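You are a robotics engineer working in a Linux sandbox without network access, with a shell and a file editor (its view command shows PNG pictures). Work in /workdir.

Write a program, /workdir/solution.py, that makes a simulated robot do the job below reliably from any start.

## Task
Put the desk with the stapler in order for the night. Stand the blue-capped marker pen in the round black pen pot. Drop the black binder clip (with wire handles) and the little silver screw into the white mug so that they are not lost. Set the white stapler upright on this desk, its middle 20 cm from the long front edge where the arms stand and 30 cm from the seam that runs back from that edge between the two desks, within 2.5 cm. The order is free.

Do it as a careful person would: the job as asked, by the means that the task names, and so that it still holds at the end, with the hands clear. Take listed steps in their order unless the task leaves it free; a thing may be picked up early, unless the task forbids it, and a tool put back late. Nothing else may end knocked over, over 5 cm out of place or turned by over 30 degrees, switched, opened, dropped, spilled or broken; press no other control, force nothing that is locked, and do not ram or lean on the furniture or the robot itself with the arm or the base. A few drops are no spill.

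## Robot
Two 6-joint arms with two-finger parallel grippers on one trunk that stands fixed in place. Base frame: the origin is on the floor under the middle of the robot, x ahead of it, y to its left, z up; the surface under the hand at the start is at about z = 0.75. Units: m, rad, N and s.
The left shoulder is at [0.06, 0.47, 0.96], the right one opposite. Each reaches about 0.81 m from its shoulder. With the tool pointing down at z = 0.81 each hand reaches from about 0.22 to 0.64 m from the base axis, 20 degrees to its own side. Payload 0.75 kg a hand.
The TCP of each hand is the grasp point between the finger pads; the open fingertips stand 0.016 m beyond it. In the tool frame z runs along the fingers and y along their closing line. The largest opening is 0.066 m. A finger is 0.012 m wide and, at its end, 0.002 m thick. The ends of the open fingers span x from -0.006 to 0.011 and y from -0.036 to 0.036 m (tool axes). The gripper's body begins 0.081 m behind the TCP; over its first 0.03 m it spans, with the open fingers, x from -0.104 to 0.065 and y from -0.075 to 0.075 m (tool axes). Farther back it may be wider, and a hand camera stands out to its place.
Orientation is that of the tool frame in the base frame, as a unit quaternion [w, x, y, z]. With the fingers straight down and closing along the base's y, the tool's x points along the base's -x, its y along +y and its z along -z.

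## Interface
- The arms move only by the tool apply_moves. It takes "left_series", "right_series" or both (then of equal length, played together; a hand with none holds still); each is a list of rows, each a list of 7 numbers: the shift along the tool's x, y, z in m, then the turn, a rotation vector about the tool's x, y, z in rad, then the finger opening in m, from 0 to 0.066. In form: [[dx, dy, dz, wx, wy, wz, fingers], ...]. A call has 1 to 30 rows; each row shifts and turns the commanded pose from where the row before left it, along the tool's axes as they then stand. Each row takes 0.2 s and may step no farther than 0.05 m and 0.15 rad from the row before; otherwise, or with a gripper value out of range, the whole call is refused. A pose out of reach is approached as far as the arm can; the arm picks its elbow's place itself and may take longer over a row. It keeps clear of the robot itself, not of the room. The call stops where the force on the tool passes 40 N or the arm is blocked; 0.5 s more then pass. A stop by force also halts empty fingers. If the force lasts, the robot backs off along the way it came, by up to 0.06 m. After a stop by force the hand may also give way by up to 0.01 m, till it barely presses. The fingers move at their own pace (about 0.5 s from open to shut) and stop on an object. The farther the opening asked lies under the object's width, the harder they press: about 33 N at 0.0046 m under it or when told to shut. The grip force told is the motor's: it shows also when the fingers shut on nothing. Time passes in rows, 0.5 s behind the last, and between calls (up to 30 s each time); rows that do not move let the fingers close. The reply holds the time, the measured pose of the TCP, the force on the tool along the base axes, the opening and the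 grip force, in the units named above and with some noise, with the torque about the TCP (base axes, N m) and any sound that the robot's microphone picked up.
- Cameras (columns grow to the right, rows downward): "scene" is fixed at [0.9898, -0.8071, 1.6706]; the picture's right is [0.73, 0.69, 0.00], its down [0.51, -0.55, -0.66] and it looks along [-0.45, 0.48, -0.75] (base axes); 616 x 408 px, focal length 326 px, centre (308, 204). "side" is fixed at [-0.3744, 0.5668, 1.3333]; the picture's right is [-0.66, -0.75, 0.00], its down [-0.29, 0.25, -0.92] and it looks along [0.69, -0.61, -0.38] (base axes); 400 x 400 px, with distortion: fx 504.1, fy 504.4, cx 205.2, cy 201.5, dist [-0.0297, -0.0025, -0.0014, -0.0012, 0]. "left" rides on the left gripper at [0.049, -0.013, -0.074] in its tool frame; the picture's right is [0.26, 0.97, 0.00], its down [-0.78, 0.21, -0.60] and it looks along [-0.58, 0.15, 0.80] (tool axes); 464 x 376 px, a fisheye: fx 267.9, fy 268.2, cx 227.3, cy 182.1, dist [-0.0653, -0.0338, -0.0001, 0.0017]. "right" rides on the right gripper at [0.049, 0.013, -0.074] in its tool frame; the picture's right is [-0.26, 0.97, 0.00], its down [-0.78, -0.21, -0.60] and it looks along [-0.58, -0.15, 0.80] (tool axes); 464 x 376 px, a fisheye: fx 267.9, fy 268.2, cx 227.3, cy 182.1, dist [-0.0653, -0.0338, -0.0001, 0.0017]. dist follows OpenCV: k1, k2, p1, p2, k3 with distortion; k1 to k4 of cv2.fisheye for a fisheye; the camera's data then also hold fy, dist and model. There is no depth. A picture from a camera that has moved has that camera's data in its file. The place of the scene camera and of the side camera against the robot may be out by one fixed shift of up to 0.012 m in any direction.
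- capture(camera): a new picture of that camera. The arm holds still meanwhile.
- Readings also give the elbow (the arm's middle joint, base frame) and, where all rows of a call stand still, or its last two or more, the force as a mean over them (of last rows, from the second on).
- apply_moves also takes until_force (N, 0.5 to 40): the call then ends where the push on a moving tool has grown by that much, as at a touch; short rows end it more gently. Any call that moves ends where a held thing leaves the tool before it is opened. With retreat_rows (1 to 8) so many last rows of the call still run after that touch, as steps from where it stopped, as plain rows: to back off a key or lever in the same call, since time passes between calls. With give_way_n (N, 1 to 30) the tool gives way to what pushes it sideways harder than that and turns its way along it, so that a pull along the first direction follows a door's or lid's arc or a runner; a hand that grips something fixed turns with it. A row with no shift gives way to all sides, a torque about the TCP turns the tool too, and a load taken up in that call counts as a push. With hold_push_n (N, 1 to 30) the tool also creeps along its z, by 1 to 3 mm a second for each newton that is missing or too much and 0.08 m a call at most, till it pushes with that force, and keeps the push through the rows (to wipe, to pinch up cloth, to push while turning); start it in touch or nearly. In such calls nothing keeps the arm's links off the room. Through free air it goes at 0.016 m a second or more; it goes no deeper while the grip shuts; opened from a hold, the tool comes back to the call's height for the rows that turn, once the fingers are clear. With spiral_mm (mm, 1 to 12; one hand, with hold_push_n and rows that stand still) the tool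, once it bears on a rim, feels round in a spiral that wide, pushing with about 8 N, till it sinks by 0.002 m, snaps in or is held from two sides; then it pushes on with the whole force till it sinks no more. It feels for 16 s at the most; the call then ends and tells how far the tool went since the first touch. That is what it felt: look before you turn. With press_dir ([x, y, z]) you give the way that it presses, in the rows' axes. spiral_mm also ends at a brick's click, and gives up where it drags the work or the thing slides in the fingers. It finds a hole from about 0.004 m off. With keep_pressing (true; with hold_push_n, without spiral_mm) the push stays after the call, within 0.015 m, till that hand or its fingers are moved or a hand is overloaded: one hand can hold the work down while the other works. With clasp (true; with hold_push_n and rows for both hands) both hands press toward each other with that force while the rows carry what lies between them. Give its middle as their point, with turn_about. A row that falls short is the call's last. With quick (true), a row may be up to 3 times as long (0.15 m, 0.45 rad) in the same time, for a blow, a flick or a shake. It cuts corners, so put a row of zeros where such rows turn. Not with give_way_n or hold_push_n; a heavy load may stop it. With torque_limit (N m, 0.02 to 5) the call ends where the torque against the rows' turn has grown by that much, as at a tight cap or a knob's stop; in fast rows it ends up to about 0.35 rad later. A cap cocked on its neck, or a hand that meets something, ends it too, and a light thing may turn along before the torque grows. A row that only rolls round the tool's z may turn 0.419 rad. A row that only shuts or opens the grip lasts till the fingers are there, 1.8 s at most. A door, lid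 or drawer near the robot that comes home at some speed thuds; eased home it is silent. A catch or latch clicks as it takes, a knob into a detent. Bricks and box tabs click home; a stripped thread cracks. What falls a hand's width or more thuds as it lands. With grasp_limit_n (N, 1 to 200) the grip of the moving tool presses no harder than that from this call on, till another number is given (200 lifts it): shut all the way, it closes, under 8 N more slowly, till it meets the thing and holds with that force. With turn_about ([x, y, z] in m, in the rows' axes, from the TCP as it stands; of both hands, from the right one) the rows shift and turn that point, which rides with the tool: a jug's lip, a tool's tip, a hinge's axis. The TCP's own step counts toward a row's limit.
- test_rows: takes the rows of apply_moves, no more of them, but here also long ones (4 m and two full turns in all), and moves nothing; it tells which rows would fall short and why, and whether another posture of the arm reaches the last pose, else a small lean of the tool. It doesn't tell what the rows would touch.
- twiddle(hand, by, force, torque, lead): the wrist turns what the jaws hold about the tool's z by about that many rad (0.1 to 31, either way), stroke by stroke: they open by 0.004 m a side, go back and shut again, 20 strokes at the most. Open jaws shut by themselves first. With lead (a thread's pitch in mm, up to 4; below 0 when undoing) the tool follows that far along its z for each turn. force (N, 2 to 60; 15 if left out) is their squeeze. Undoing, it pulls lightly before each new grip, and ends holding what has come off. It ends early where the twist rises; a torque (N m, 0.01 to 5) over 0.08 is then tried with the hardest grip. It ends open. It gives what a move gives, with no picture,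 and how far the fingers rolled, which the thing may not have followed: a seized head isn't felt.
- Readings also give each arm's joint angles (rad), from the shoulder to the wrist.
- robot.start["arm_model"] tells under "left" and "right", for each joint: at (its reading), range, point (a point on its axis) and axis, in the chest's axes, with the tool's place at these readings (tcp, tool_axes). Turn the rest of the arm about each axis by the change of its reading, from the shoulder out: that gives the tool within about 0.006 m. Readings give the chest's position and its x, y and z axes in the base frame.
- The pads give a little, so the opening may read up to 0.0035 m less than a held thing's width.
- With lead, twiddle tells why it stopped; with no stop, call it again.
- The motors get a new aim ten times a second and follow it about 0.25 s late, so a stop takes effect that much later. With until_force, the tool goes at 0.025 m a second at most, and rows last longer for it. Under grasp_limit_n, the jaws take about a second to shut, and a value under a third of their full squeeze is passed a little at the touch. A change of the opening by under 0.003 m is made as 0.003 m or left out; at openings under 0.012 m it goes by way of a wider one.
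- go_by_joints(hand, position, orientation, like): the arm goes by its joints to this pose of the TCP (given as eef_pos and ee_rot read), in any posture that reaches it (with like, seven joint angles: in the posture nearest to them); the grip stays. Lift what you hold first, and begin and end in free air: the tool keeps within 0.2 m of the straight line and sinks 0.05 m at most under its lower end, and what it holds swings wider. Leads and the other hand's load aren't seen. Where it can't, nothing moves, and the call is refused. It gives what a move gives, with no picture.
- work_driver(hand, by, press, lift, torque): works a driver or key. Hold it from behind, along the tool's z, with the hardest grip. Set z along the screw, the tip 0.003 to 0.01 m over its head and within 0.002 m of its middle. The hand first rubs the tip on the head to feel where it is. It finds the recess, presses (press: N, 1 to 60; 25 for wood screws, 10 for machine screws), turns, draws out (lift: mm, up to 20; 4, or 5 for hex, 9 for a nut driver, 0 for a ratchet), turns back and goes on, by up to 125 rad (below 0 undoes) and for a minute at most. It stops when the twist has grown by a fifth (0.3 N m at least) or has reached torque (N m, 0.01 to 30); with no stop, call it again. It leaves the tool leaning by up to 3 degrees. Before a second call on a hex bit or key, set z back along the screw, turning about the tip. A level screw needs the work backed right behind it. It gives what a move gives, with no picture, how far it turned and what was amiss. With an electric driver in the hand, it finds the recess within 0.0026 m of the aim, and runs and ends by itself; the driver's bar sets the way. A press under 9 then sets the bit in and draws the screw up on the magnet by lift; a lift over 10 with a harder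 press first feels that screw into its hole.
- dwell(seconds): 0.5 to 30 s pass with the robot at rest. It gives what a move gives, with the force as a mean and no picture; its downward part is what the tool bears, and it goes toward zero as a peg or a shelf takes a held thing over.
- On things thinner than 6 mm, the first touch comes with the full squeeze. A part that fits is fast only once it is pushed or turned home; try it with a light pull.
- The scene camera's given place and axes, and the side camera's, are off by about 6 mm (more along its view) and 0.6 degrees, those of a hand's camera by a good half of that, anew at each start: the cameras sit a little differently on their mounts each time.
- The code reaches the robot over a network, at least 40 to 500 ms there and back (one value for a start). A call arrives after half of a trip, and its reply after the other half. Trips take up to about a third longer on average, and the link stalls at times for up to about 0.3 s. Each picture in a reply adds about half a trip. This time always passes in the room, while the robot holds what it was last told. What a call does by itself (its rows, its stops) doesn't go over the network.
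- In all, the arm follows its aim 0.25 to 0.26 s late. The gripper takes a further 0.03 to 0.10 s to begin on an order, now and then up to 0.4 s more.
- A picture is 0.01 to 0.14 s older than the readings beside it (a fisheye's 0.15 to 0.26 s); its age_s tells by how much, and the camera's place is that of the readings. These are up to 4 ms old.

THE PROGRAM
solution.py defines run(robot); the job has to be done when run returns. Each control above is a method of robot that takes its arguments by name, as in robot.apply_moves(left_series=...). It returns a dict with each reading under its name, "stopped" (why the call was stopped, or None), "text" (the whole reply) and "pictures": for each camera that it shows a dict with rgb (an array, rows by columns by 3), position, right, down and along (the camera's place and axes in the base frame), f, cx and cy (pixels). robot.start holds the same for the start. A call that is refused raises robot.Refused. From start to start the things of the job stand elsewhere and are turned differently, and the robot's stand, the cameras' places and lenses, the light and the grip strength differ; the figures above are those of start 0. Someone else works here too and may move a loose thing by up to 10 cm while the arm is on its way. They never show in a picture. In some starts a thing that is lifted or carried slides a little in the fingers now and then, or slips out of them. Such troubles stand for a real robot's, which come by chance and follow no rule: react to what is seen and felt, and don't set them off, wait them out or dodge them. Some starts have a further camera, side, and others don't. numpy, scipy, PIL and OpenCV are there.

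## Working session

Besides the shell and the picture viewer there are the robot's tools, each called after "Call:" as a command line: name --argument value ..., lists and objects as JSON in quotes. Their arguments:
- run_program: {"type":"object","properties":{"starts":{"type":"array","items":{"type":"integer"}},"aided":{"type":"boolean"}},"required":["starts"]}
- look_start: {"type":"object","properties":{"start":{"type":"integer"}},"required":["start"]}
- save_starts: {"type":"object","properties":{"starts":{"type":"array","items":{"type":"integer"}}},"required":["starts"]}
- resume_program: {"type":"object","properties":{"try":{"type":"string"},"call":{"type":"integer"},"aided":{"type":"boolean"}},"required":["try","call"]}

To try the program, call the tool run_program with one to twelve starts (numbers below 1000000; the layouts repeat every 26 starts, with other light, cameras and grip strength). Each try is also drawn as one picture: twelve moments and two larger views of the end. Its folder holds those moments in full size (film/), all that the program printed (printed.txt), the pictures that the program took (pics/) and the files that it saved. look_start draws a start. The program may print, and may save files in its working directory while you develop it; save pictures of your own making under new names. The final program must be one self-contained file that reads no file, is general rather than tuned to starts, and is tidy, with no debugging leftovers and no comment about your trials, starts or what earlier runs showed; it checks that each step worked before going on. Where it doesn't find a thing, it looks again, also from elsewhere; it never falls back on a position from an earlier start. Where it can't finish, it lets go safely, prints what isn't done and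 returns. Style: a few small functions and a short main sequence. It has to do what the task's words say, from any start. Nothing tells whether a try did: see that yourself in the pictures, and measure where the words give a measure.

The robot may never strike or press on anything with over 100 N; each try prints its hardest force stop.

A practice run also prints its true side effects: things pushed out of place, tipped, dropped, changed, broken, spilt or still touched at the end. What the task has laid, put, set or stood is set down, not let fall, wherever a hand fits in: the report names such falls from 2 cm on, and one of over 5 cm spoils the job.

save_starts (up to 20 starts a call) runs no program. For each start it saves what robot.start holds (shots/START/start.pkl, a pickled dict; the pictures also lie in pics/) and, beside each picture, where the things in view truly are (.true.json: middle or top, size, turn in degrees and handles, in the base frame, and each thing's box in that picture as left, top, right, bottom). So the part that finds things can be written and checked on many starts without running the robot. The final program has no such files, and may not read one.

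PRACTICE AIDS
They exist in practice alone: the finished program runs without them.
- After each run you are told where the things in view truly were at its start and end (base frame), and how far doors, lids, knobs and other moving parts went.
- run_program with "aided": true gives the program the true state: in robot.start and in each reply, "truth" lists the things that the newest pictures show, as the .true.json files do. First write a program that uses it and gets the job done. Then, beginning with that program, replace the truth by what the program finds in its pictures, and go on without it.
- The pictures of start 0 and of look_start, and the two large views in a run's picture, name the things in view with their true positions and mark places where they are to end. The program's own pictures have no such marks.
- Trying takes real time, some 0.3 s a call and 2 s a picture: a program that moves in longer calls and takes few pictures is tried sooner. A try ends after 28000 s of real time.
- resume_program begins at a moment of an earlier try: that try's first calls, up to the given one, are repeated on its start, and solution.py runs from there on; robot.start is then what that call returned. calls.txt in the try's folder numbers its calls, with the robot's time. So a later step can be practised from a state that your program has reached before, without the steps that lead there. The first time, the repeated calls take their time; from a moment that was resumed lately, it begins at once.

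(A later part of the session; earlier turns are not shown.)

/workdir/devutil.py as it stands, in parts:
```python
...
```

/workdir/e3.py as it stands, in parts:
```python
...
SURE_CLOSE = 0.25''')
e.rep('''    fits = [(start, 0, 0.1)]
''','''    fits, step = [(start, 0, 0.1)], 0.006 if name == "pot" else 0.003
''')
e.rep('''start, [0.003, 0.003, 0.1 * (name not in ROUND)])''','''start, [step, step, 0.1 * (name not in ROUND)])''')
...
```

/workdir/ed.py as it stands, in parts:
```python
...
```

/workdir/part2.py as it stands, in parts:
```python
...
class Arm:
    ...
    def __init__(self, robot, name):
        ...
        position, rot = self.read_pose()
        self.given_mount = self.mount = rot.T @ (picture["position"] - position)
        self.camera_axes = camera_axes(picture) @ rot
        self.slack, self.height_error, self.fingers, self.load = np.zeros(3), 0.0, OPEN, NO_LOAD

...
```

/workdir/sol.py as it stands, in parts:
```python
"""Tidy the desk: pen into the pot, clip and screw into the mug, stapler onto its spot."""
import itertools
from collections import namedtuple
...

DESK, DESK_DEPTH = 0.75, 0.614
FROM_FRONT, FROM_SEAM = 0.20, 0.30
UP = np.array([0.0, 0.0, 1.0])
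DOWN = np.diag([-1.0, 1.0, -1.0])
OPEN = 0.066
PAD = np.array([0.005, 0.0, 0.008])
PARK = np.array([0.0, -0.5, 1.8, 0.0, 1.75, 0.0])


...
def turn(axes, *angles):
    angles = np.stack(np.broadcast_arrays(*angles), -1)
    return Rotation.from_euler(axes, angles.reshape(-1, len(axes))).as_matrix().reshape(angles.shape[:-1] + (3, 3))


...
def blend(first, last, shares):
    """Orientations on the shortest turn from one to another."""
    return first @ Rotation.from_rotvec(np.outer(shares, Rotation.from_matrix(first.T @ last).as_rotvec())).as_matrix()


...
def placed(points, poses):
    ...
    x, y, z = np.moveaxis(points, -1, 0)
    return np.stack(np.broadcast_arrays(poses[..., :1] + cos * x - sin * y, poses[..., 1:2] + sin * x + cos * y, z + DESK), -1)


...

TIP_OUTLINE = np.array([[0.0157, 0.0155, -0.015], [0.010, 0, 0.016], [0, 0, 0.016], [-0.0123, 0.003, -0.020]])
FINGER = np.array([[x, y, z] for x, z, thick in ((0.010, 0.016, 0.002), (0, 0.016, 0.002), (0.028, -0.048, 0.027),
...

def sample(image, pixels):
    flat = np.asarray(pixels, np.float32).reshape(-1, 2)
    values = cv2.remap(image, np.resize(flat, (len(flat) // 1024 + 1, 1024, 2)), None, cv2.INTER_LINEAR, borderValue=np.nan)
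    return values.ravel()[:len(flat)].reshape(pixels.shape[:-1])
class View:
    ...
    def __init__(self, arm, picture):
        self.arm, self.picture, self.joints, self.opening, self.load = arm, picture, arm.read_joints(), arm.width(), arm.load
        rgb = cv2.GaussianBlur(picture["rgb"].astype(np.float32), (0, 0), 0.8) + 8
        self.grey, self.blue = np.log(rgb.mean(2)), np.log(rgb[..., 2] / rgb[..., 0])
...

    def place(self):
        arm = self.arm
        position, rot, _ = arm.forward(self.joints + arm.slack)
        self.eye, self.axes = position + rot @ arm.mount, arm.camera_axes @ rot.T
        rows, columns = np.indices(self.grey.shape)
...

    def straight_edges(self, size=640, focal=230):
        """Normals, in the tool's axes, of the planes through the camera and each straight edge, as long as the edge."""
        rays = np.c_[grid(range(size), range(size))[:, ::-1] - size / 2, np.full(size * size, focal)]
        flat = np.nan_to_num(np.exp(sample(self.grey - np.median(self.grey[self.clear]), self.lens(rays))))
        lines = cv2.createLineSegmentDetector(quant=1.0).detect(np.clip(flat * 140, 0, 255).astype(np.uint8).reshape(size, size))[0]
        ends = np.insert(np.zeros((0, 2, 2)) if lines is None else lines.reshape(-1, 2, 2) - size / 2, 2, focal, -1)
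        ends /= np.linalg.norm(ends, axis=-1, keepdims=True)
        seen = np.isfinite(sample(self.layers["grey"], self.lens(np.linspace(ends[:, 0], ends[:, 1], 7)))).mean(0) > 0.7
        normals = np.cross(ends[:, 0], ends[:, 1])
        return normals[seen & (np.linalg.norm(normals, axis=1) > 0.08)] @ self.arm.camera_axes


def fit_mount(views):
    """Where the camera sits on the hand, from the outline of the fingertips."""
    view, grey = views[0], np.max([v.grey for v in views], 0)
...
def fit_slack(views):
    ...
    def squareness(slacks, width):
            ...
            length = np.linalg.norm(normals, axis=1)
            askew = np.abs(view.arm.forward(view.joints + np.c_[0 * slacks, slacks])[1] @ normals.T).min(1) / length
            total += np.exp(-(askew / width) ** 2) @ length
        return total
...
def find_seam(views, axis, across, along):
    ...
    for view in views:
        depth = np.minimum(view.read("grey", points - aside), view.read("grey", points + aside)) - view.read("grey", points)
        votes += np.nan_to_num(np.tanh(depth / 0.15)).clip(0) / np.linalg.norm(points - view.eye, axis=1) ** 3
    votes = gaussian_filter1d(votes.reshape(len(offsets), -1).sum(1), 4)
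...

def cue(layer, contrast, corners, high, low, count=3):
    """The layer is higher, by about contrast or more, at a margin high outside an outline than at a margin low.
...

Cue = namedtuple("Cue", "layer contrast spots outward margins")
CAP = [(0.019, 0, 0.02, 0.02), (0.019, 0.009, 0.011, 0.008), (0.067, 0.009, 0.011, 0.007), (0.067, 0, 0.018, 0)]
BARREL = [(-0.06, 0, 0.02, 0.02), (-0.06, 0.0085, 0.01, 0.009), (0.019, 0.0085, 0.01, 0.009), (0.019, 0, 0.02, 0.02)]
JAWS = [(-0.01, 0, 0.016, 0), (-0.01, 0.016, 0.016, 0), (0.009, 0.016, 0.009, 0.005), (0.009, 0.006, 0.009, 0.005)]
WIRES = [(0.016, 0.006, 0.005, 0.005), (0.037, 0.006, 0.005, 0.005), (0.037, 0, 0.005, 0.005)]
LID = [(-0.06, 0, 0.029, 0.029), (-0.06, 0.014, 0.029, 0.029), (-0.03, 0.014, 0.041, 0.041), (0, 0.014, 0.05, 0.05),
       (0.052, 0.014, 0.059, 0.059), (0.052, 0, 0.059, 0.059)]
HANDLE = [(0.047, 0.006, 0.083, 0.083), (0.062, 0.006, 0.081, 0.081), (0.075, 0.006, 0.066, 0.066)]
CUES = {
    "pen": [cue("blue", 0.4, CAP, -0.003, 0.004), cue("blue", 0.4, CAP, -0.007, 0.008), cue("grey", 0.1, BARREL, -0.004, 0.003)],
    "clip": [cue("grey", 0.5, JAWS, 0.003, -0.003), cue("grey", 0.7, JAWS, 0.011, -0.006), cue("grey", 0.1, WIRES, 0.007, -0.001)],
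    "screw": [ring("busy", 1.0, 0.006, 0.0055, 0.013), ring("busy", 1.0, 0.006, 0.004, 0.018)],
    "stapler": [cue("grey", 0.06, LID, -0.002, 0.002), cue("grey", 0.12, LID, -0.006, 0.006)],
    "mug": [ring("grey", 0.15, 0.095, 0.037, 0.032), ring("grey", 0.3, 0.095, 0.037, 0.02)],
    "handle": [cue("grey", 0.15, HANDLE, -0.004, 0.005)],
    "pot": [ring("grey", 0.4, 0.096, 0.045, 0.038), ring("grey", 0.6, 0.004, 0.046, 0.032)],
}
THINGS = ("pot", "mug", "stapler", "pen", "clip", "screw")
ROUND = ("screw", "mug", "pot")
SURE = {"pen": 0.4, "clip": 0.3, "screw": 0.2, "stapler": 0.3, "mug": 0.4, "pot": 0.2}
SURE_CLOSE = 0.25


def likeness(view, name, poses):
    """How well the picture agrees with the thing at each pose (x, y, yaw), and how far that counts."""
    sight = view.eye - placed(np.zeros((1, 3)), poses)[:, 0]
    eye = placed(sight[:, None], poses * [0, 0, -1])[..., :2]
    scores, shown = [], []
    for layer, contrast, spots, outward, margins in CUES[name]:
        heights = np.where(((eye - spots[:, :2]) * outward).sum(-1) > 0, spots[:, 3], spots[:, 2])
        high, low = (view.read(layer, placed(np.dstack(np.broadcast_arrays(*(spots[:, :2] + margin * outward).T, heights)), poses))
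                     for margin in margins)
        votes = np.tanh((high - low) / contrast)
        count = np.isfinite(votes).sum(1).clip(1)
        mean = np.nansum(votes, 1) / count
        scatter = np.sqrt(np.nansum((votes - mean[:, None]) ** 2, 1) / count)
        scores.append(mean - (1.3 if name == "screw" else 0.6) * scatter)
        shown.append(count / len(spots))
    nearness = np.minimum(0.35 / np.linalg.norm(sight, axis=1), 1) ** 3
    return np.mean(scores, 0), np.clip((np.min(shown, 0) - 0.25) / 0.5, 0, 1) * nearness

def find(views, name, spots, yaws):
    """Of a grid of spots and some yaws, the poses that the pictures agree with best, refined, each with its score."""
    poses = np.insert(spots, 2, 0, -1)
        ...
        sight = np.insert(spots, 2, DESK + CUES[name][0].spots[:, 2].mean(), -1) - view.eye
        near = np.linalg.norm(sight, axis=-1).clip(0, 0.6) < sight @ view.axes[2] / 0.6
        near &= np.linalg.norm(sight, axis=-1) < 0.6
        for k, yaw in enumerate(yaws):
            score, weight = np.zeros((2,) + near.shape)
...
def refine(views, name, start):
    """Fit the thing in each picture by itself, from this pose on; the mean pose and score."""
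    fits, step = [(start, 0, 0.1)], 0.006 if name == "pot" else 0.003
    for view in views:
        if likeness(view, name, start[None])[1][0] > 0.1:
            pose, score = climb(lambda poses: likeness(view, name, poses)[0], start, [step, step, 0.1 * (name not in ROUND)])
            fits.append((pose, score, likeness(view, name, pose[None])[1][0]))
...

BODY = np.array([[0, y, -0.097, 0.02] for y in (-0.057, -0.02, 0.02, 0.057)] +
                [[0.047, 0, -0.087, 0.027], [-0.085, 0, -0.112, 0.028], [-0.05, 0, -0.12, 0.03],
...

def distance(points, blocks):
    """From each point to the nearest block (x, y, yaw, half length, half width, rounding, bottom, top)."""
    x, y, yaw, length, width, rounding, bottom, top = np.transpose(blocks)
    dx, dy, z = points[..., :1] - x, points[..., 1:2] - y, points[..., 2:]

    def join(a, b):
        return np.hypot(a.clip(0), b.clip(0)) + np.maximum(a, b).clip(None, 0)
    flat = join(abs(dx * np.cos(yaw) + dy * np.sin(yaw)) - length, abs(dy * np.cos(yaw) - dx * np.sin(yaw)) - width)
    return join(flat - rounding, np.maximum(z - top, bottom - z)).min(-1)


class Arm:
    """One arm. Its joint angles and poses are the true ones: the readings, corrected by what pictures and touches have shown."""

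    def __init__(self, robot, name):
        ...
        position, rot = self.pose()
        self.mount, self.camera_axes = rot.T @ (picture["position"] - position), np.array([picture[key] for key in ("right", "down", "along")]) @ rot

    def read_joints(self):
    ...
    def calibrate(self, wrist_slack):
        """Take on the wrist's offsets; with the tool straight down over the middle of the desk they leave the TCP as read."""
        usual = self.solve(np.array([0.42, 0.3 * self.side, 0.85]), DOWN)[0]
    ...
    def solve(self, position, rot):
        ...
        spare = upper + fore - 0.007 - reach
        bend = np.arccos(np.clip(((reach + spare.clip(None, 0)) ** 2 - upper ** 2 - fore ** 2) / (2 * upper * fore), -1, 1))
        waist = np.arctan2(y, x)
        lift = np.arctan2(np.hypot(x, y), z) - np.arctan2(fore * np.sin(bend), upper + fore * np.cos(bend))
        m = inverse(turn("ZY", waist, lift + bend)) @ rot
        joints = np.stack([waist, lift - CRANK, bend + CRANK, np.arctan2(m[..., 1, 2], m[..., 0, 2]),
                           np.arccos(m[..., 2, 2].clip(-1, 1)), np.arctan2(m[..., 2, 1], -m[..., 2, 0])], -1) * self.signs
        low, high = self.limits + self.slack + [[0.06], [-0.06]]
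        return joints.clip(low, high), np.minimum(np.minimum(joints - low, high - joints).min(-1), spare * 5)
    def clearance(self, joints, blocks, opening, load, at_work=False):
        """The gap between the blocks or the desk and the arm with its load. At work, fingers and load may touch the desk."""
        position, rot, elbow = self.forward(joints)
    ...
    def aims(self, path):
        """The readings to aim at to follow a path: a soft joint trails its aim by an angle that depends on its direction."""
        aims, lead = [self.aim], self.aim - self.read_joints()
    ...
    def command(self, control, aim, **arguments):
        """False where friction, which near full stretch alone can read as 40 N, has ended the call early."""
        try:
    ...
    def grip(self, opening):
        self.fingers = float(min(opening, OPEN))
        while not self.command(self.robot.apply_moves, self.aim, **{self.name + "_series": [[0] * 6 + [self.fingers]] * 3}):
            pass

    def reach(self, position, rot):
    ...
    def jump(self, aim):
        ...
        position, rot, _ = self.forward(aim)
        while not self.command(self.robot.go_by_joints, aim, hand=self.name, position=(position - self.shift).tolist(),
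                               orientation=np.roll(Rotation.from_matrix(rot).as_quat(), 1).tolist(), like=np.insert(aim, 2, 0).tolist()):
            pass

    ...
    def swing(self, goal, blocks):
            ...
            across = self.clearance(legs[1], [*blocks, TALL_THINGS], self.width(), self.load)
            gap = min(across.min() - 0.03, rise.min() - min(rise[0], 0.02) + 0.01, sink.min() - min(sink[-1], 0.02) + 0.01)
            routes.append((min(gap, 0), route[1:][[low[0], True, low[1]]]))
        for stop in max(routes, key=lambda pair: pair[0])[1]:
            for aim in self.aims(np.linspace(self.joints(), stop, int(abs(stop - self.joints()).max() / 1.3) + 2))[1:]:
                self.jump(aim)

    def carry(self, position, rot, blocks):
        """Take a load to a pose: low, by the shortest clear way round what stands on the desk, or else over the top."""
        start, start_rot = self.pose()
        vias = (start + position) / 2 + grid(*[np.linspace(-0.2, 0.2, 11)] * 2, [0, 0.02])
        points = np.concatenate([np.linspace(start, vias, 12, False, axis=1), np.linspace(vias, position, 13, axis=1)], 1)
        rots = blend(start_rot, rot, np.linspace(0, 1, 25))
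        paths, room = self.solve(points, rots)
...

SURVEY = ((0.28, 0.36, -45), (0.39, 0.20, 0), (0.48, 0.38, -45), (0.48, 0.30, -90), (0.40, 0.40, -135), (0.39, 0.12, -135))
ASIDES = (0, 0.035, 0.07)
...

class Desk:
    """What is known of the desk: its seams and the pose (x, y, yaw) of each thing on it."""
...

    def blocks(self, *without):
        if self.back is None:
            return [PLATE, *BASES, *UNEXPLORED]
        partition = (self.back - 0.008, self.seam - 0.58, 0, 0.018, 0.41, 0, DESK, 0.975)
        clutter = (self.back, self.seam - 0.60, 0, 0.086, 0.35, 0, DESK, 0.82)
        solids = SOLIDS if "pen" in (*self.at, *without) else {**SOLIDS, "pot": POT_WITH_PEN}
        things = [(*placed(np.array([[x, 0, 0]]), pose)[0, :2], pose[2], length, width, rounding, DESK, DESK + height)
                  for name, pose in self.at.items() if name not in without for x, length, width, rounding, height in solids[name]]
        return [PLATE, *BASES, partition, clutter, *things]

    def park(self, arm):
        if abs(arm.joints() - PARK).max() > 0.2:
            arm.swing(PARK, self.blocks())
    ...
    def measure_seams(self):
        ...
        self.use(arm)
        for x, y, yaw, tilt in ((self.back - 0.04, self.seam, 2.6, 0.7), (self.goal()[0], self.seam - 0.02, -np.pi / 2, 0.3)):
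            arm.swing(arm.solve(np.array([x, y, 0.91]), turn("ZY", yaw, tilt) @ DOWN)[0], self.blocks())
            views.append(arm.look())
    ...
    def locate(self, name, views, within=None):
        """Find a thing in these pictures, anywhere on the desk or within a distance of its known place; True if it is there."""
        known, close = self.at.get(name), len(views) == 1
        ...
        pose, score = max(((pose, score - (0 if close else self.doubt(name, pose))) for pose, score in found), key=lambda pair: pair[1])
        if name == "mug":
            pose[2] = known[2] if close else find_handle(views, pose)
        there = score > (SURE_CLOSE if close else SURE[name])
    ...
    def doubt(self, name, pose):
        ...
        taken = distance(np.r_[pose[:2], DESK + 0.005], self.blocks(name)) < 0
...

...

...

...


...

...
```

```bash
cd /workdir && cp sol.py sol_v6.py && cat > e6.py <<'E'
from ed import Ed
e=Ed()
e.between('"""Tidy the desk','import itertools','''"""Tidy the desk: pen into the pot, screw and clip into the mug, stapler onto its spot.

The hand cameras survey the desk. Its straight edges calibrate the wrists, its seams give the stapler's spot, and the
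things are found by fitting their outlines. Each thing is then seen from close up, grasped, delivered and checked in a
new picture. A step that fails raises Retry; the thing is then sought again and the step is planned anew.
"""
''')
e.rep('''DESK, DESK_DEPTH = 0.75, 0.614
FROM_FRONT, FROM_SEAM = 0.20, 0.30
''','''DESK, DESK_DEPTH = 0.75, 0.614  # the desk top's height, and its size from the front edge to the back seam
FROM_FRONT, FROM_SEAM = 0.20, 0.30  # the stapler's spot
''')
e.rep('''DOWN = np.diag([-1.0, 1.0, -1.0])
OPEN = 0.066
PAD = np.array([0.005, 0.0, 0.008])
PARK = np.array([0.0, -0.5, 1.8, 0.0, 1.75, 0.0])
''','''DOWN = np.diag([-1.0, 1.0, -1.0])  # the tool's axes with the fingers straight down
OPEN = 0.066
PAD = np.array([0.005, 0.0, 0.008])  # where the fingertips hold a thing, in the tool's frame
PARK = np.array([0.0, -0.5, 1.8, 0.0, 1.75, 0.0])  # the joint angles of an arm that is out of the way
''')
e.rep('''    return Rotation.from_euler(axes, angles.reshape(-1, len(axes))).as_matrix().reshape(angles.shape[:-1] + (3, 3))''',
'''    return Rotation.from_euler(axes, angles.reshape(-1, len(axes))).as_matrix().reshape(*angles.shape[:-1], 3, 3)''')
e.rep('''    return first @ Rotation.from_rotvec(np.outer(shares, Rotation.from_matrix(first.T @ last).as_rotvec())).as_matrix()''',
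'''    whole = Rotation.from_matrix(first.T @ last).as_rotvec()
    return first @ Rotation.from_rotvec(np.outer(shares, whole)).as_matrix()''')
e.rep('''    return np.stack(np.broadcast_arrays(poses[..., :1] + cos * x - sin * y, poses[..., 1:2] + sin * x + cos * y, z + DESK), -1)
''','''    x, y = poses[..., :1] + cos * x - sin * y, poses[..., 1:2] + sin * x + cos * y
    return np.stack(np.broadcast_arrays(x, y, z + DESK), -1)


def distance(points, blocks):
    """From each point to the nearest block (x, y, yaw, half length, half width, rounding, bottom, top)."""
    def join(a, b):
        return np.hypot(a.clip(0), b.clip(0)) + np.maximum(a, b).clip(None, 0)
    x, y, yaw, length, width, rounding, bottom, top = np.transpose(blocks)
    dx, dy, z = points[..., :1] - x, points[..., 1:2] - y, points[..., 2:]
    flat = join(abs(dx * np.cos(yaw) + dy * np.sin(yaw)) - length, abs(dy * np.cos(yaw) - dx * np.sin(yaw)) - width)
    return join(flat - rounding, np.maximum(z - top, bottom - z)).min(-1)
''')
e.rep('''def distance(points, blocks):
    """From each point to the nearest block (x, y, yaw, half length, half width, rounding, bottom, top)."""
    x, y, yaw, length, width, rounding, bottom, top = np.transpose(blocks)
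    dx, dy, z = points[..., :1] - x, points[..., 1:2] - y, points[..., 2:]

    def join(a, b):
        return np.hypot(a.clip(0), b.clip(0)) + np.maximum(a, b).clip(None, 0)
    flat = join(abs(dx * np.cos(yaw) + dy * np.sin(yaw)) - length, abs(dy * np.cos(yaw) - dx * np.sin(yaw)) - width)
    return join(flat - rounding, np.maximum(z - top, bottom - z)).min(-1)


''','')
# pictures
e.between('TIP_OUTLINE = np','def sample','''# One finger of a shut hand, in the tool's frame: the outline of its tip, and the corners of its hull.
TIP_OUTLINE = np.array([[0.0157, 0.0155, -0.015], [0.010, 0, 0.016], [0, 0, 0.016], [-0.0123, 0.003, -0.020]])
FINGER = np.array([[x, y, z] for x, z, thick in ((0.010, 0.016, 0.002), (0, 0.016, 0.002), (0.028, -0.048, 0.027),
                                                 (0.031, -0.07, 0.03), (-0.024, -0.058, 0.025), (-0.024, -0.08, 0.04))
                   for y in (0, thick)])


''')
e.rep('''    values = cv2.remap(image, np.resize(flat, (len(flat) // 1024 + 1, 1024, 2)), None, cv2.INTER_LINEAR, borderValue=np.nan)''',
'''    folded = np.resize(flat, (len(flat) // 1024 + 1, 1024, 2))
    values = cv2.remap(image, folded, None, cv2.INTER_LINEAR, borderValue=np.nan)''')
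e.rep('''        self.arm, self.picture, self.joints, self.opening, self.load = arm, picture, arm.read_joints(), arm.width(), arm.load
''','''        self.arm, self.picture = arm, picture
        self.joints, self.opening, self.load = arm.read_joints(), arm.width(), arm.load
''')
e.rep('''    def place(self):
        arm = self.arm
''','''    def place(self):
        """Work out the camera's place and the masked layers from the arm's present calibration."""
        arm = self.arm
''')
e.between('    def straight_edges','def fit_mount','''    def straight_edges(self, size=640, focal=230):
        """For each straight edge the normal (tool axes) of its plane through the camera, as long as the edge."""
        rays = np.c_[grid(range(size), range(size))[:, ::-1] - size / 2, np.full(size * size, focal)]
        flat = np.nan_to_num(np.exp(sample(self.grey - np.median(self.grey[self.clear]), self.lens(rays))))
        flat = np.clip(flat * 140, 0, 255).astype(np.uint8).reshape(size, size)
        lines = cv2.createLineSegmentDetector(quant=1.0).detect(flat)[0]
        ends = np.insert(np.zeros((0, 2, 2)) if lines is None else lines.reshape(-1, 2, 2) - size / 2, 2, focal, -1)
        ends /= np.linalg.norm(ends, axis=-1, keepdims=True)
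        seen = np.isfinite(sample(self.layers["grey"], self.lens(np.linspace(ends[:, 0], ends[:, 1], 7)))).mean(0)
        normals = np.cross(ends[:, 0], ends[:, 1])
        return normals[(seen > 0.7) & (np.linalg.norm(normals, axis=1) > 0.08)] @ self.arm.camera_axes


''')
e.rep('''            askew = np.abs(view.arm.forward(view.joints + np.c_[0 * slacks, slacks])[1] @ normals.T).min(1) / length
''','''            rots = view.arm.forward(view.joints + np.c_[0 * slacks, slacks])[1]
            askew = np.abs(rots @ normals.T).min(1) / length
''')
e.rep('''        depth = np.minimum(view.read("grey", points - aside), view.read("grey", points + aside)) - view.read("grey", points)
''','''        before, on, behind = (view.read("grey", points + side * aside) for side in (-1, 0, 1))
        depth = np.minimum(before, behind) - on
''')
# things
e.between('def cue(layer','THINGS = (','''Cue = namedtuple("Cue", "layer contrast spots outward margins")


def cue(layer, contrast, corners, high, low):
    """The layer is higher, by about contrast or more, at a margin high outside an outline than at a margin low.

    The corners (x, y, top, foot) give one half of the outline, from the rear to the front. It is seen at the height
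    foot where its side faces the camera, elsewhere at the height top."""
    corners = np.array(corners, float)
    spots = np.linspace(corners[:-1], corners[1:], 7)[1::2].reshape(-1, 4)
    outward = np.tile(np.diff(corners, axis=0)[:, [1, 0]] * [-1, 1], (3, 1))
    outward /= np.linalg.norm(outward, axis=1, keepdims=True)
    return Cue(layer, contrast, np.r_[spots, spots * [1, -1, 1, 1]], np.r_[outward, outward * [1, -1]], (high, low))


def ring(layer, contrast, height, high, low):
    """The layer is higher on a circle of radius high than on one of radius low."""
    angles = np.arange(24) * np.pi / 12
    outward = np.c_[np.cos(angles), np.sin(angles)]
    return Cue(layer, contrast, np.tile([0, 0, height, height], (24, 1)), outward, (high, low))


CAP = [(0.019, 0, 0.02, 0.02), (0.019, 0.009, 0.011, 0.008), (0.067, 0.009, 0.011, 0.007), (0.067, 0, 0.018, 0)]
BARREL = [(-0.06, 0, 0.02, 0.02), (-0.06, 0.0085, 0.01, 0.009), (0.019, 0.0085, 0.01, 0.009), (0.019, 0, 0.02, 0.02)]
JAWS = [(-0.01, 0, 0.016, 0), (-0.01, 0.016, 0.016, 0), (0.009, 0.016, 0.009, 0.005), (0.009, 0.006, 0.009, 0.005)]
WIRES = [(0.016, 0.006, 0.005, 0.005), (0.037, 0.006, 0.005, 0.005), (0.037, 0, 0.005, 0.005)]
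LID = [(-0.06, 0, 0.029, 0.029), (-0.06, 0.014, 0.029, 0.029), (-0.03, 0.014, 0.041, 0.041), (0, 0.014, 0.05, 0.05),
       (0.052, 0.014, 0.059, 0.059), (0.052, 0, 0.059, 0.059)]
HANDLE = [(0.047, 0.006, 0.083, 0.083), (0.062, 0.006, 0.081, 0.081), (0.075, 0.006, 0.066, 0.066)]
CUES = {
    "pen": [cue("blue", 0.4, CAP, -0.003, 0.004), cue("blue", 0.4, CAP, -0.007, 0.008),
            cue("grey", 0.1, BARREL, -0.004, 0.003)],
    "clip": [cue("grey", 0.5, JAWS, 0.003, -0.003), cue("grey", 0.7, JAWS, 0.011, -0.006),
             cue("grey", 0.1, WIRES, 0.007, -0.001)],
    "screw": [ring("busy", 1.0, 0.006, 0.0055, 0.013), ring("busy", 1.0, 0.006, 0.004, 0.018)],
    "stapler": [cue("grey", 0.06, LID, -0.002, 0.002), cue("grey", 0.12, LID, -0.006, 0.006)],
    "mug": [ring("grey", 0.15, 0.095, 0.037, 0.032), ring("grey", 0.3, 0.095, 0.037, 0.02)],
    "handle": [cue("grey", 0.15, HANDLE, -0.004, 0.005)],
    "pot": [ring("grey", 0.4, 0.096, 0.045, 0.038), ring("grey", 0.6, 0.004, 0.046, 0.032)],
}
''')
e.rep('''SURE = {"pen"''','''# The scores from which a thing counts as found: in several pictures, and in a single close one.
SURE = {"pen"''')
e.rep('''        high, low = (view.read(layer, placed(np.dstack(np.broadcast_arrays(*(spots[:, :2] + margin * outward).T, heights)), poses))
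                     for margin in margins)
''','''        probes = (np.dstack(np.broadcast_arrays(*(spots[:, :2] + margin * outward).T, heights)) for margin in margins)
        high, low = (view.read(layer, placed(points, poses)) for points in probes)
''')
e.rep('''    """Of a grid of spots and some yaws, the poses that the pictures agree with best, refined, each with its score."""''',
'''    """Of a grid of spots and some yaws, the poses that the pictures agree with best, refined, with their scores."""''')
e.rep('''        near = np.linalg.norm(sight, axis=-1).clip(0, 0.6) < sight @ view.axes[2] / 0.6
        near &= np.linalg.norm(sight, axis=-1) < 0.6
''','''        near = np.linalg.norm(sight, axis=-1) < np.minimum(sight @ view.axes[2] / 0.6, 0.6)
''')
e.rep('''    fits, step = [(start, 0, 0.1)], 0.006 if name == "pot" else 0.003
''','''    fits = [(start, 0, 0.1)]
    step = [0.006 if name == "pot" else 0.003] * 2 + [0.1 * (name not in ROUND)]
''')
e.rep('''start, [step, step, 0.1 * (name not in ROUND)])''','''start, step)''')
# arms
e.between('BODY = np.array','class Arm','''# The gripper's body and one finger as balls (x, y, z, radius) in the tool's frame.
BODY = np.array([[0, y, -0.097, 0.02] for y in (-0.057, -0.02, 0.02, 0.057)] +
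                [[0.047, 0, -0.087, 0.027], [-0.085, 0, -0.112, 0.028], [-0.05, 0, -0.12, 0.03],
                 [0, 0, -0.135, 0.042], [0, 0, -0.19, 0.042]])
FINGER_BALLS = np.concatenate([np.linspace([0.008, 0.001, 0.012, 0.003], [0.017, 0.013, -0.06, 0.013], 5),
                               np.linspace([0.002, 0.001, 0.012, 0.003], [-0.013, 0.013, -0.06, 0.012], 5)])
NO_LOAD = np.zeros((0, 4))
CRANK = np.arctan(0.2)  # the angle by which the upper arm is cranked
STRETCHED = 0.9  # the elbow angle below which the arm is near full stretch
TALL_THINGS = (0.5, 0, 0, 0.5, 0.7, 0, DESK, DESK + 0.1)  # a block round all that may stand on the desk
# How far each joint's aim has to lead it, either way; for the shoulder per metre of reach.
TRAIL = np.array([[-3, -95, -15, -4, -4, -4], [3, -8, 3, 4, 5, 4]]) / 1000


''')
e.rep('''    """One arm. Its joint angles and poses are the true ones: the readings, corrected by what pictures and touches have shown."""''',
'''    """One arm. Its joint angles and poses are the readings, corrected by what pictures and touches have shown."""''')
e.rep('''        self.mount, self.camera_axes = rot.T @ (picture["position"] - position), np.array([picture[key] for key in ("right", "down", "along")]) @ rot
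''','''        self.mount = rot.T @ (picture["position"] - position)
        self.camera_axes = np.array([picture[key] for key in ("right", "down", "along")]) @ rot
''')
e.rep('''        """Take on the wrist's offsets; with the tool straight down over the middle of the desk they leave the TCP as read."""''',
'''        """Take on the wrist's offsets; with the tool straight down over the desk they leave the TCP as read."""''')
e.rep('''        bend = np.arccos(np.clip(((reach + spare.clip(None, 0)) ** 2 - upper ** 2 - fore ** 2) / (2 * upper * fore), -1, 1))
''','''        span = reach + spare.clip(None, 0)
        bend = np.arccos(np.clip((span ** 2 - upper ** 2 - fore ** 2) / (2 * upper * fore), -1, 1))
''')
e.rep('''        joints = np.stack([waist, lift - CRANK, bend + CRANK, np.arctan2(m[..., 1, 2], m[..., 0, 2]),
                           np.arccos(m[..., 2, 2].clip(-1, 1)), np.arctan2(m[..., 2, 1], -m[..., 2, 0])], -1) * self.signs
''','''        wrist = (np.arctan2(m[..., 1, 2], m[..., 0, 2]), np.arccos(m[..., 2, 2].clip(-1, 1)),
                 np.arctan2(m[..., 2, 1], -m[..., 2, 0]))
        joints = np.stack([waist, lift - CRANK, bend + CRANK, *wrist], -1) * self.signs
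''')
e.rep('''        """The gap between the blocks or the desk and the arm with its load. At work, fingers and load may touch the desk."""''',
'''        """The gap from the arm and its load to the blocks and the desk, which fingers and load may touch at work."""''')
e.rep('''        """The readings to aim at to follow a path: a soft joint trails its aim by an angle that depends on its direction."""''',
'''        """The readings to aim at to follow a path: how far a soft joint trails its aim depends on its direction."""''')
e.rep('''        """False where friction, which near full stretch alone can read as 40 N, has ended the call early."""''',
'''        """Call a control. False where it is to be repeated: near full stretch, friction alone can end it by force."""''')
e.rep('''        while not self.command(self.robot.apply_moves, self.aim, **{self.name + "_series": [[0] * 6 + [self.fingers]] * 3}):
            pass
''','''        rows = [[0] * 6 + [self.fingers]] * 3
        while not self.command(self.robot.apply_moves, self.aim, **{self.name + "_series": rows}):
            pass
''')
e.rep('''        while not self.command(self.robot.go_by_joints, aim, hand=self.name, position=(position - self.shift).tolist(),
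                               orientation=np.roll(Rotation.from_matrix(rot).as_quat(), 1).tolist(), like=np.insert(aim, 2, 0).tolist()):
''','''        orientation = np.roll(Rotation.from_matrix(rot).as_quat(), 1)
        while not self.command(self.robot.go_by_joints, aim, hand=self.name, position=(position - self.shift).tolist(),
                               orientation=orientation.tolist(), like=np.insert(aim, 2, 0).tolist()):
''')
e.rep('''            gap = min(across.min() - 0.03, rise.min() - min(rise[0], 0.02) + 0.01, sink.min() - min(sink[-1], 0.02) + 0.01)
            routes.append((min(gap, 0), route[1:][[low[0], True, low[1]]]))
''','''            gaps = across.min() - 0.03, rise.min() - min(rise[0], 0.02) + 0.01, sink.min() - min(sink[-1], 0.02) + 0.01
            routes.append((min(*gaps, 0), route[1:][[low[0], True, low[1]]]))
''')
e.rep('''            for aim in self.aims(np.linspace(self.joints(), stop, int(abs(stop - self.joints()).max() / 1.3) + 2))[1:]:
''','''            count = int(abs(stop - self.joints()).max() / 1.3) + 2
            for aim in self.aims(np.linspace(self.joints(), stop, count))[1:]:
''')
e.rep('''        """Take a load to a pose: low, by the shortest clear way round what stands on the desk, or else over the top."""''',
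'''        """Take a load to a pose: low, by the shortest clear way round what stands on the desk, or else over it."""''')
e.rep('''        points = np.concatenate([np.linspace(start, vias, 12, False, axis=1), np.linspace(vias, position, 13, axis=1)], 1)
''','''        points = np.hstack([np.linspace(start, vias, 12, False, axis=1), np.linspace(vias, position, 13, axis=1)])
''')
# desk
e.between('SURVEY = ((','class Desk','''# Where a hand takes pictures of its half of the desk (x, y, yaw), and how far aside of there in later rounds.
SURVEY = ((0.28, 0.36, -45), (0.39, 0.20, 0), (0.48, 0.38, -45),
          (0.48, 0.30, -90), (0.40, 0.40, -135), (0.39, 0.12, -135))
ASIDES = (0, 0.035, 0.07)
SIGHT = np.array([-0.21, 0.0, 0.978])  # a line of sight past the fingers, in the tool's axes
# The things as blocks (x, half length, half width, rounding, height) in their own frames.
SOLIDS = {"pen": [(0, 0.058, 0, 0.01, 0.02)], "clip": [(0, 0.01, 0.016, 0, 0.017), (0.027, 0.016, 0.006, 0, 0.01)],
          "screw": [(0, 0, 0, 0.008, 0.013)], "stapler": [(0, 0.059, 0.016, 0, 0.06)],
          "pot": [(0, 0, 0, 0.04, 0.098)], "mug": [(0, 0, 0, 0.04, 0.095), (0.05, 0.017, 0, 0.013, 0.085)]}
POT_WITH_PEN = [(0, 0, 0, 0.05, 0.135)]
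# The robot's own base plate and shoulders, and the space to keep out of till the desk has been seen.
STAND = [(-0.1, 0, 0, 0.29, 0.6, 0, 0.80, 0.85), *[(0.06, y, 0, 0, 0, 0.085, 0.85, 1.0) for y in (-0.47, 0.47)]]
UNEXPLORED = [(0.5, 0, 0, 0.5, 0.7, 0, DESK, 0.87), (0.8, 0, 0, 0.13, 0.7, 0, DESK, 0.97)]


''')
e.between('    def blocks(self','    def park','''    def blocks(self, *without):
        """All that an arm has to keep clear of."""
        if self.back is None:
            return [*STAND, *UNEXPLORED]
        partition = (self.back - 0.008, self.seam - 0.58, 0, 0.018, 0.41, 0, DESK, 0.975)
        clutter = (self.back, self.seam - 0.60, 0, 0.086, 0.35, 0, DESK, 0.82)
        solids = SOLIDS if "pen" in (*self.at, *without) else {**SOLIDS, "pot": POT_WITH_PEN}
        things = [(*placed(np.array([[x, 0, 0]]), pose)[0, :2], pose[2], *size, DESK, DESK + height)
                  for name, pose in self.at.items() if name not in without for x, *size, height in solids[name]]
        return [*STAND, partition, clutter, *things]

''')
e.rep('''        for x, y, yaw, tilt in ((self.back - 0.04, self.seam, 2.6, 0.7), (self.goal()[0], self.seam - 0.02, -np.pi / 2, 0.3)):
''','''        crossing, beside_goal = (self.back - 0.04, self.seam, 2.6, 0.7), (self.goal()[0], self.seam - 0.02, -1.57, 0.3)
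        for x, y, yaw, tilt in (crossing, beside_goal):
''')
e.between('        """Find a thing in these pictures, anywhere','        if name == "mug":\n            pose[2] = known','''        """Find a thing in these pictures, anywhere or within a distance of its known place; True if it is there."""
        known, close = self.at.get(name), len(views) == 1
        low, high = (0.15, -0.45), (self.back - 0.09, self.seam + 0.15)
        if within:
            low, high = known[:2] - within, known[:2] + within + 0.001
        step = 0.003 if name in ROUND else 0.006
        spots = np.stack(np.meshgrid(*map(np.arange, low, high, (step, step)), indexing="ij"), -1)
        yaws = known[2] + np.arange(-1, 2) * np.pi / 12 if close else np.arange(24) * np.pi / 12
        found = [(pose, score - (0 if close else self.doubt(name, pose)))
                 for pose, score in find(views, name, spots, np.zeros(1) if name in ROUND else yaws)]
        pose, score = max(found, key=lambda pair: pair[1])
''')
e.rep('''        """What speaks against a find: something else stands there or looks alike there, or it was sought there in vain."""''',
'''        """What speaks against a find: something else stands or looks alike there, or it was sought there in vain."""''')
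e.rep('''        """Joint angles, near to like and apart from one another, at which the camera sees a thing clear of the fingers."""''',
'''        """Joint angles, near to like and apart from each other, at which the camera sees a thing past the fingers."""''')
e.rep('''        costs = 4 * abs(np.arccos((-rots[:, 2] @ SIGHT).clip(-1, 1)) - lean) + 8 * (0.25 - room).clip(0) + 100 * (0.04 - gap).clip(0)
        costs += 0.15 * abs(joints - like).sum(1)
''','''        costs = 4 * abs(np.arccos((-rots[:, 2] @ SIGHT).clip(-1, 1)) - lean) + 0.15 * abs(joints - like).sum(1)
        costs += 8 * (0.25 - room).clip(0) + 100 * (0.04 - gap).clip(0)
''')
# planning
e.between('Grip = namedtuple','def tip_height','''# Where a thing may be grasped (own frame), the opening before and the widths when held, the degrees by which the
# closing line may be skewed or rolled, and the thing's container.
Grip = namedtuple("Grip", "points opening widths skews rolls home")
GRIPS = {
    "pen": Grip([(x, 0, 0.009) for x in (0.046, -0.046, 0)], 0.045, (0.012, 0.024), (0, 12, 24), (0, 10), "pot"),
    "screw": Grip([(0, 0, 0.006)], 0.032, (0.003, 0.015), range(0, 91, 15), (0, 10), "mug"),
    "clip": Grip([(-0.002, 0, 0.007)], 0.054, (0.025, 0.037), (0, 12, 24), (0, 10), "mug"),
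    "stapler": Grip([(-0.010, 0, 0.017)], 0.052, (0.022, 0.037), (0, 8, 16), (0, 8, 16, 22), None),
}
Hold = namedtuple("Hold", "arm point rot")  # the pads' place and the tool's axes in the held thing's frame
Move = namedtuple("Move", "cost stops rot planned")  # the tool's stops and axes for a thing at the planned pose


''')
e.rep('''    balls = np.array([[x + along, 0, height / 2, max(width + rounding, 0.4 * height)] for x, length, width, rounding, height in SOLIDS[name]
''','''    balls = np.array([[x + along, 0, height / 2, max(width + rounding, 0.4 * height)]
                      for x, length, width, rounding, height in SOLIDS[name]
''')
e.rep('''    """Of several ways, each a row of stops with one orientation, the one that costs least and has room; None if none has."""''',
'''    """Of several ways, each a row of stops with one orientation, the cheapest that has room; None if none has."""''')
e.rep('''    skews, rolls = np.radians(grid(*[np.union1d(angles, np.negative(angles)) for angles in (grip.skews, grip.rolls)])).T''',
'''    skews, rolls = np.radians(grid(*[np.union1d(a, np.negative(a)) for a in (grip.skews, grip.rolls)])).T''')
e.between('    end = np.sign(hold.point[0])','def plan_transfer','''    if home == "pot":
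        end = np.sign(hold.point[0])
        pitches = -end * np.radians([90, 82, 98, 75, 105])
        anchor, heights = (-end * 0.025, 0, 0.009), (0.05, 0.165, 0.165)
    elif home == "mug":
        pitches = np.radians(np.arange(-45, 46, 15))
        anchor, heights = (0.008 * (name == "clip"), 0, 0), (0.098 if name == "clip" else 0.085, 0.145, 0.145)
    else:
        pitches, anchor, heights = [0], (0, 0, 0), (0, 0.025, 0.09)
    yaws, pitches = grid(yaws, pitches).T
    turned = turn("ZY", yaws, pitches)
    rots = turned @ hold.rot
    stops = (np.r_[place[:2], DESK] + turned @ (hold.point - anchor) - rots @ PAD)[:, None] + np.outer(heights, UP)
    costs = {"pot": 5 * abs(np.cos(pitches)) + 2 * (1 + rots[:, 2, 2] - rots[:, 2, 0].clip(None, 0)),
             "mug": 3 * (1 + rots[:, 2, 2]) + 0.3 * abs(pitches), None: 0 * yaws}[home]
    blocks, load = desk.blocks(name, "mug" if home == "mug" else None), NO_LOAD if home else load_of(name, hold)
    return cheapest(hold.arm, costs, stops, rots, place, blocks, GRIPS[name].widths[1] + 0.012, load)


''')
e.rep('''    """The best hold and grasp of a thing at this pose from which the same hand can deliver it; None if there is none."""''',
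'''    """The best hold and grasp of a thing at this pose from which the same hand can deliver it, or None."""''')
e.rep('''    """Refine a thing's pose from a close picture. Of the stapler, white on white, only the long edges tell anything."""''',
'''    """Refine a thing's pose from a close picture. Of the stapler, white on white, only the long edges show."""''')
e.rep('''    """Grasp a thing and lift it a little; how it is held, where it lay, and where to set it down for a second grasp."""''',
'''    """Grasp a thing and lift it a little; how it is held, where it lay, and the spot for a second grasp."""''')
e.rep('''    """Lower the held thing to a release's first stop, or beyond it till it stands; False if it met something on the way."""''',
'''    """Lower the held thing to a release's first stop, or beyond it till it stands; False if it met something early."""''')
e.rep('''    high, low = maximum_filter(np.nan_to_num(before, nan=np.inf), 7), minimum_filter(np.nan_to_num(before, nan=-np.inf), 7)
''','''    high = maximum_filter(np.nan_to_num(before, nan=np.inf), 7)
    low = minimum_filter(np.nan_to_num(before, nan=-np.inf), 7)
''')
e.rep('''def look_into(desk, home):
''','''def look_into(desk, home):
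    """A map of what the mug's floor or the pot's mouth shows."""
''')
e.save()
E
python e6.py; awk 'length>120{print FILENAME":"FNR": "length}' sol.py; wc -l sol.py; python -m pyflakes sol.py 2>&1 | head; export OMP_NUM_THREADS=1 OPENBLAS_NUM_THREADS=1; python t8.py | cut -c1-200 | head -4; python t41.py | tail -5; cat t38.py | head -30
```

```text
1010 sol.py
python3.13: No module named pyflakes
0 0.71 0.4 pen r c0.3+1.8 tilt -24/65 roll 0 (0.3s) | screw l c0.1+0.0 tilt 0/0 roll 0 (0.3s) | clip l c1.8+0.2 tilt 32/1 roll 0 (0.1s) | stapler l c2.5+0.2 tilt 32/31 roll 0 (0.0s)
1 0.76 0.45 pen r c1.8+1.6 tilt -32/57 roll 0 (0.2s) | screw l c0.1+0.1 tilt 0/0 roll 0 (0.3s) | clip l c0.1+0.1 tilt 0/0 roll 0 (0.2s) | stapler l c2.6+0.1 tilt -32/31 roll 0 (0.0s)
2 0.81 0.45 pen r c0.6+2.8 tilt -8/81 roll 0 (0.3s) | screw l c0.1+0.1 tilt 0/0 roll 0 (0.3s) | clip l c1.1+0.2 tilt 32/1 roll 0 (0.1s) | stapler l c2.1+0.1 tilt 32/31 roll -8 (0.0s)
3 0.76 0.5 pen l c0.4+1.9 tilt -24/65 roll 0 (0.3s) | screw l c0.1+0.1 tilt 0/0 roll 0 (0.3s) | clip l c0.6+0.1 tilt -8/8 roll 0 (0.1s) | stapler l c1.4+0.1 tilt 24/23 roll 0 (0.1s)
8 [632. 144. 796.] SWING mug [393. 303.] 0.1s
9 [668. 128. 798.] [542. 184. 797.] [416. 159. 796.] mug [561. 404.] 0.1s
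10 [567. 256. 796.] SWING mug [470. 235.] 0.1s
11 [621. 175. 797.] SWING mug [500. 244.] 0.1s
12 [619.  91. 796.] [494. 123. 796.] [368. 155. 796.] mug [532. 387.] 0.1s
# survey benchmark: true score, best false score, error
import sys,re,time,numpy as np,types,sv,pickle,glob
from devutil import *
RUNS='010_start1 010_start9 013_start0 013_start2 013_start4 013_start5 014_start3 014_start6 014_start7 014_start8 015_start10 015_start11 015_start12'.split()
def variant(*pairs):
    s=open('sol.py').read()
    for a,b in pairs: assert a in s,a; s=s.replace(a,b)
    m=types.ModuleType('m'); exec(s,m.__dict__); return m
def bench(mods,names,runs=RUNS):
    for run in runs:
        st,V,LOG=sv.load(run); out=[]
        for name in names:
            l=[l for l in LOG if l['name']==name and len(l['views'])==12][0]; views=[V[i] for i in l['views']]; T=l['truth']
            for m in mods:
                step=0.003 if name in m.ROUND else 0.006
                spots=np.stack(np.meshgrid(*map(np.arange,l['spots'][0],l['spots'][1],[step]*2),indexing='ij'),-1)
                f=m.find(views,name,spots,l['yaws']); near=[(s,p) for p,s in f if np.linalg.norm((p-T)[:2])<0.025]; far=[s for p,s in f if np.linalg.norm((p-T)[:2])>=0.025]
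                s,p=max(near,key=lambda a:a[0],default=(0,T)); out.append('%.2f/%.2f e%2.0f'%(s,max(far,default=0),np.linalg.norm((p-T)[:2])*1e3))
            out.append('|')
        print(run.ljust(12),'  '.join(out),flush=True)
if __name__=='__main__':
    A=variant()
    B=variant(("slop = 3 if len(views) > 1 else 1","slop = 7 if len(views) > 1 else 1"),("start, [0.003, 0.003, 0.1 *","start, [0.005, 0.005, 0.1 *"))
    C=variant(("start, [0.003, 0.003, 0.1 *","start, [0.006, 0.006, 0.1 *"))
    bench([A,B,C],['pot','mug'])
```

```bash
cd /workdir && cat > solution.py <<'E'
import sys
sys.path.insert(0, '/workdir')
import sol
from dev import run
G=sol.GRIPS
G['pen']=G['pen']._replace(skews=(24,)); G['clip']=G['clip']._replace(skews=(24,)); G['screw']=G['screw']._replace(rolls=(10,)); G['stapler']=G['stapler']._replace(skews=(16,))
E
```

```text
(no output)
```

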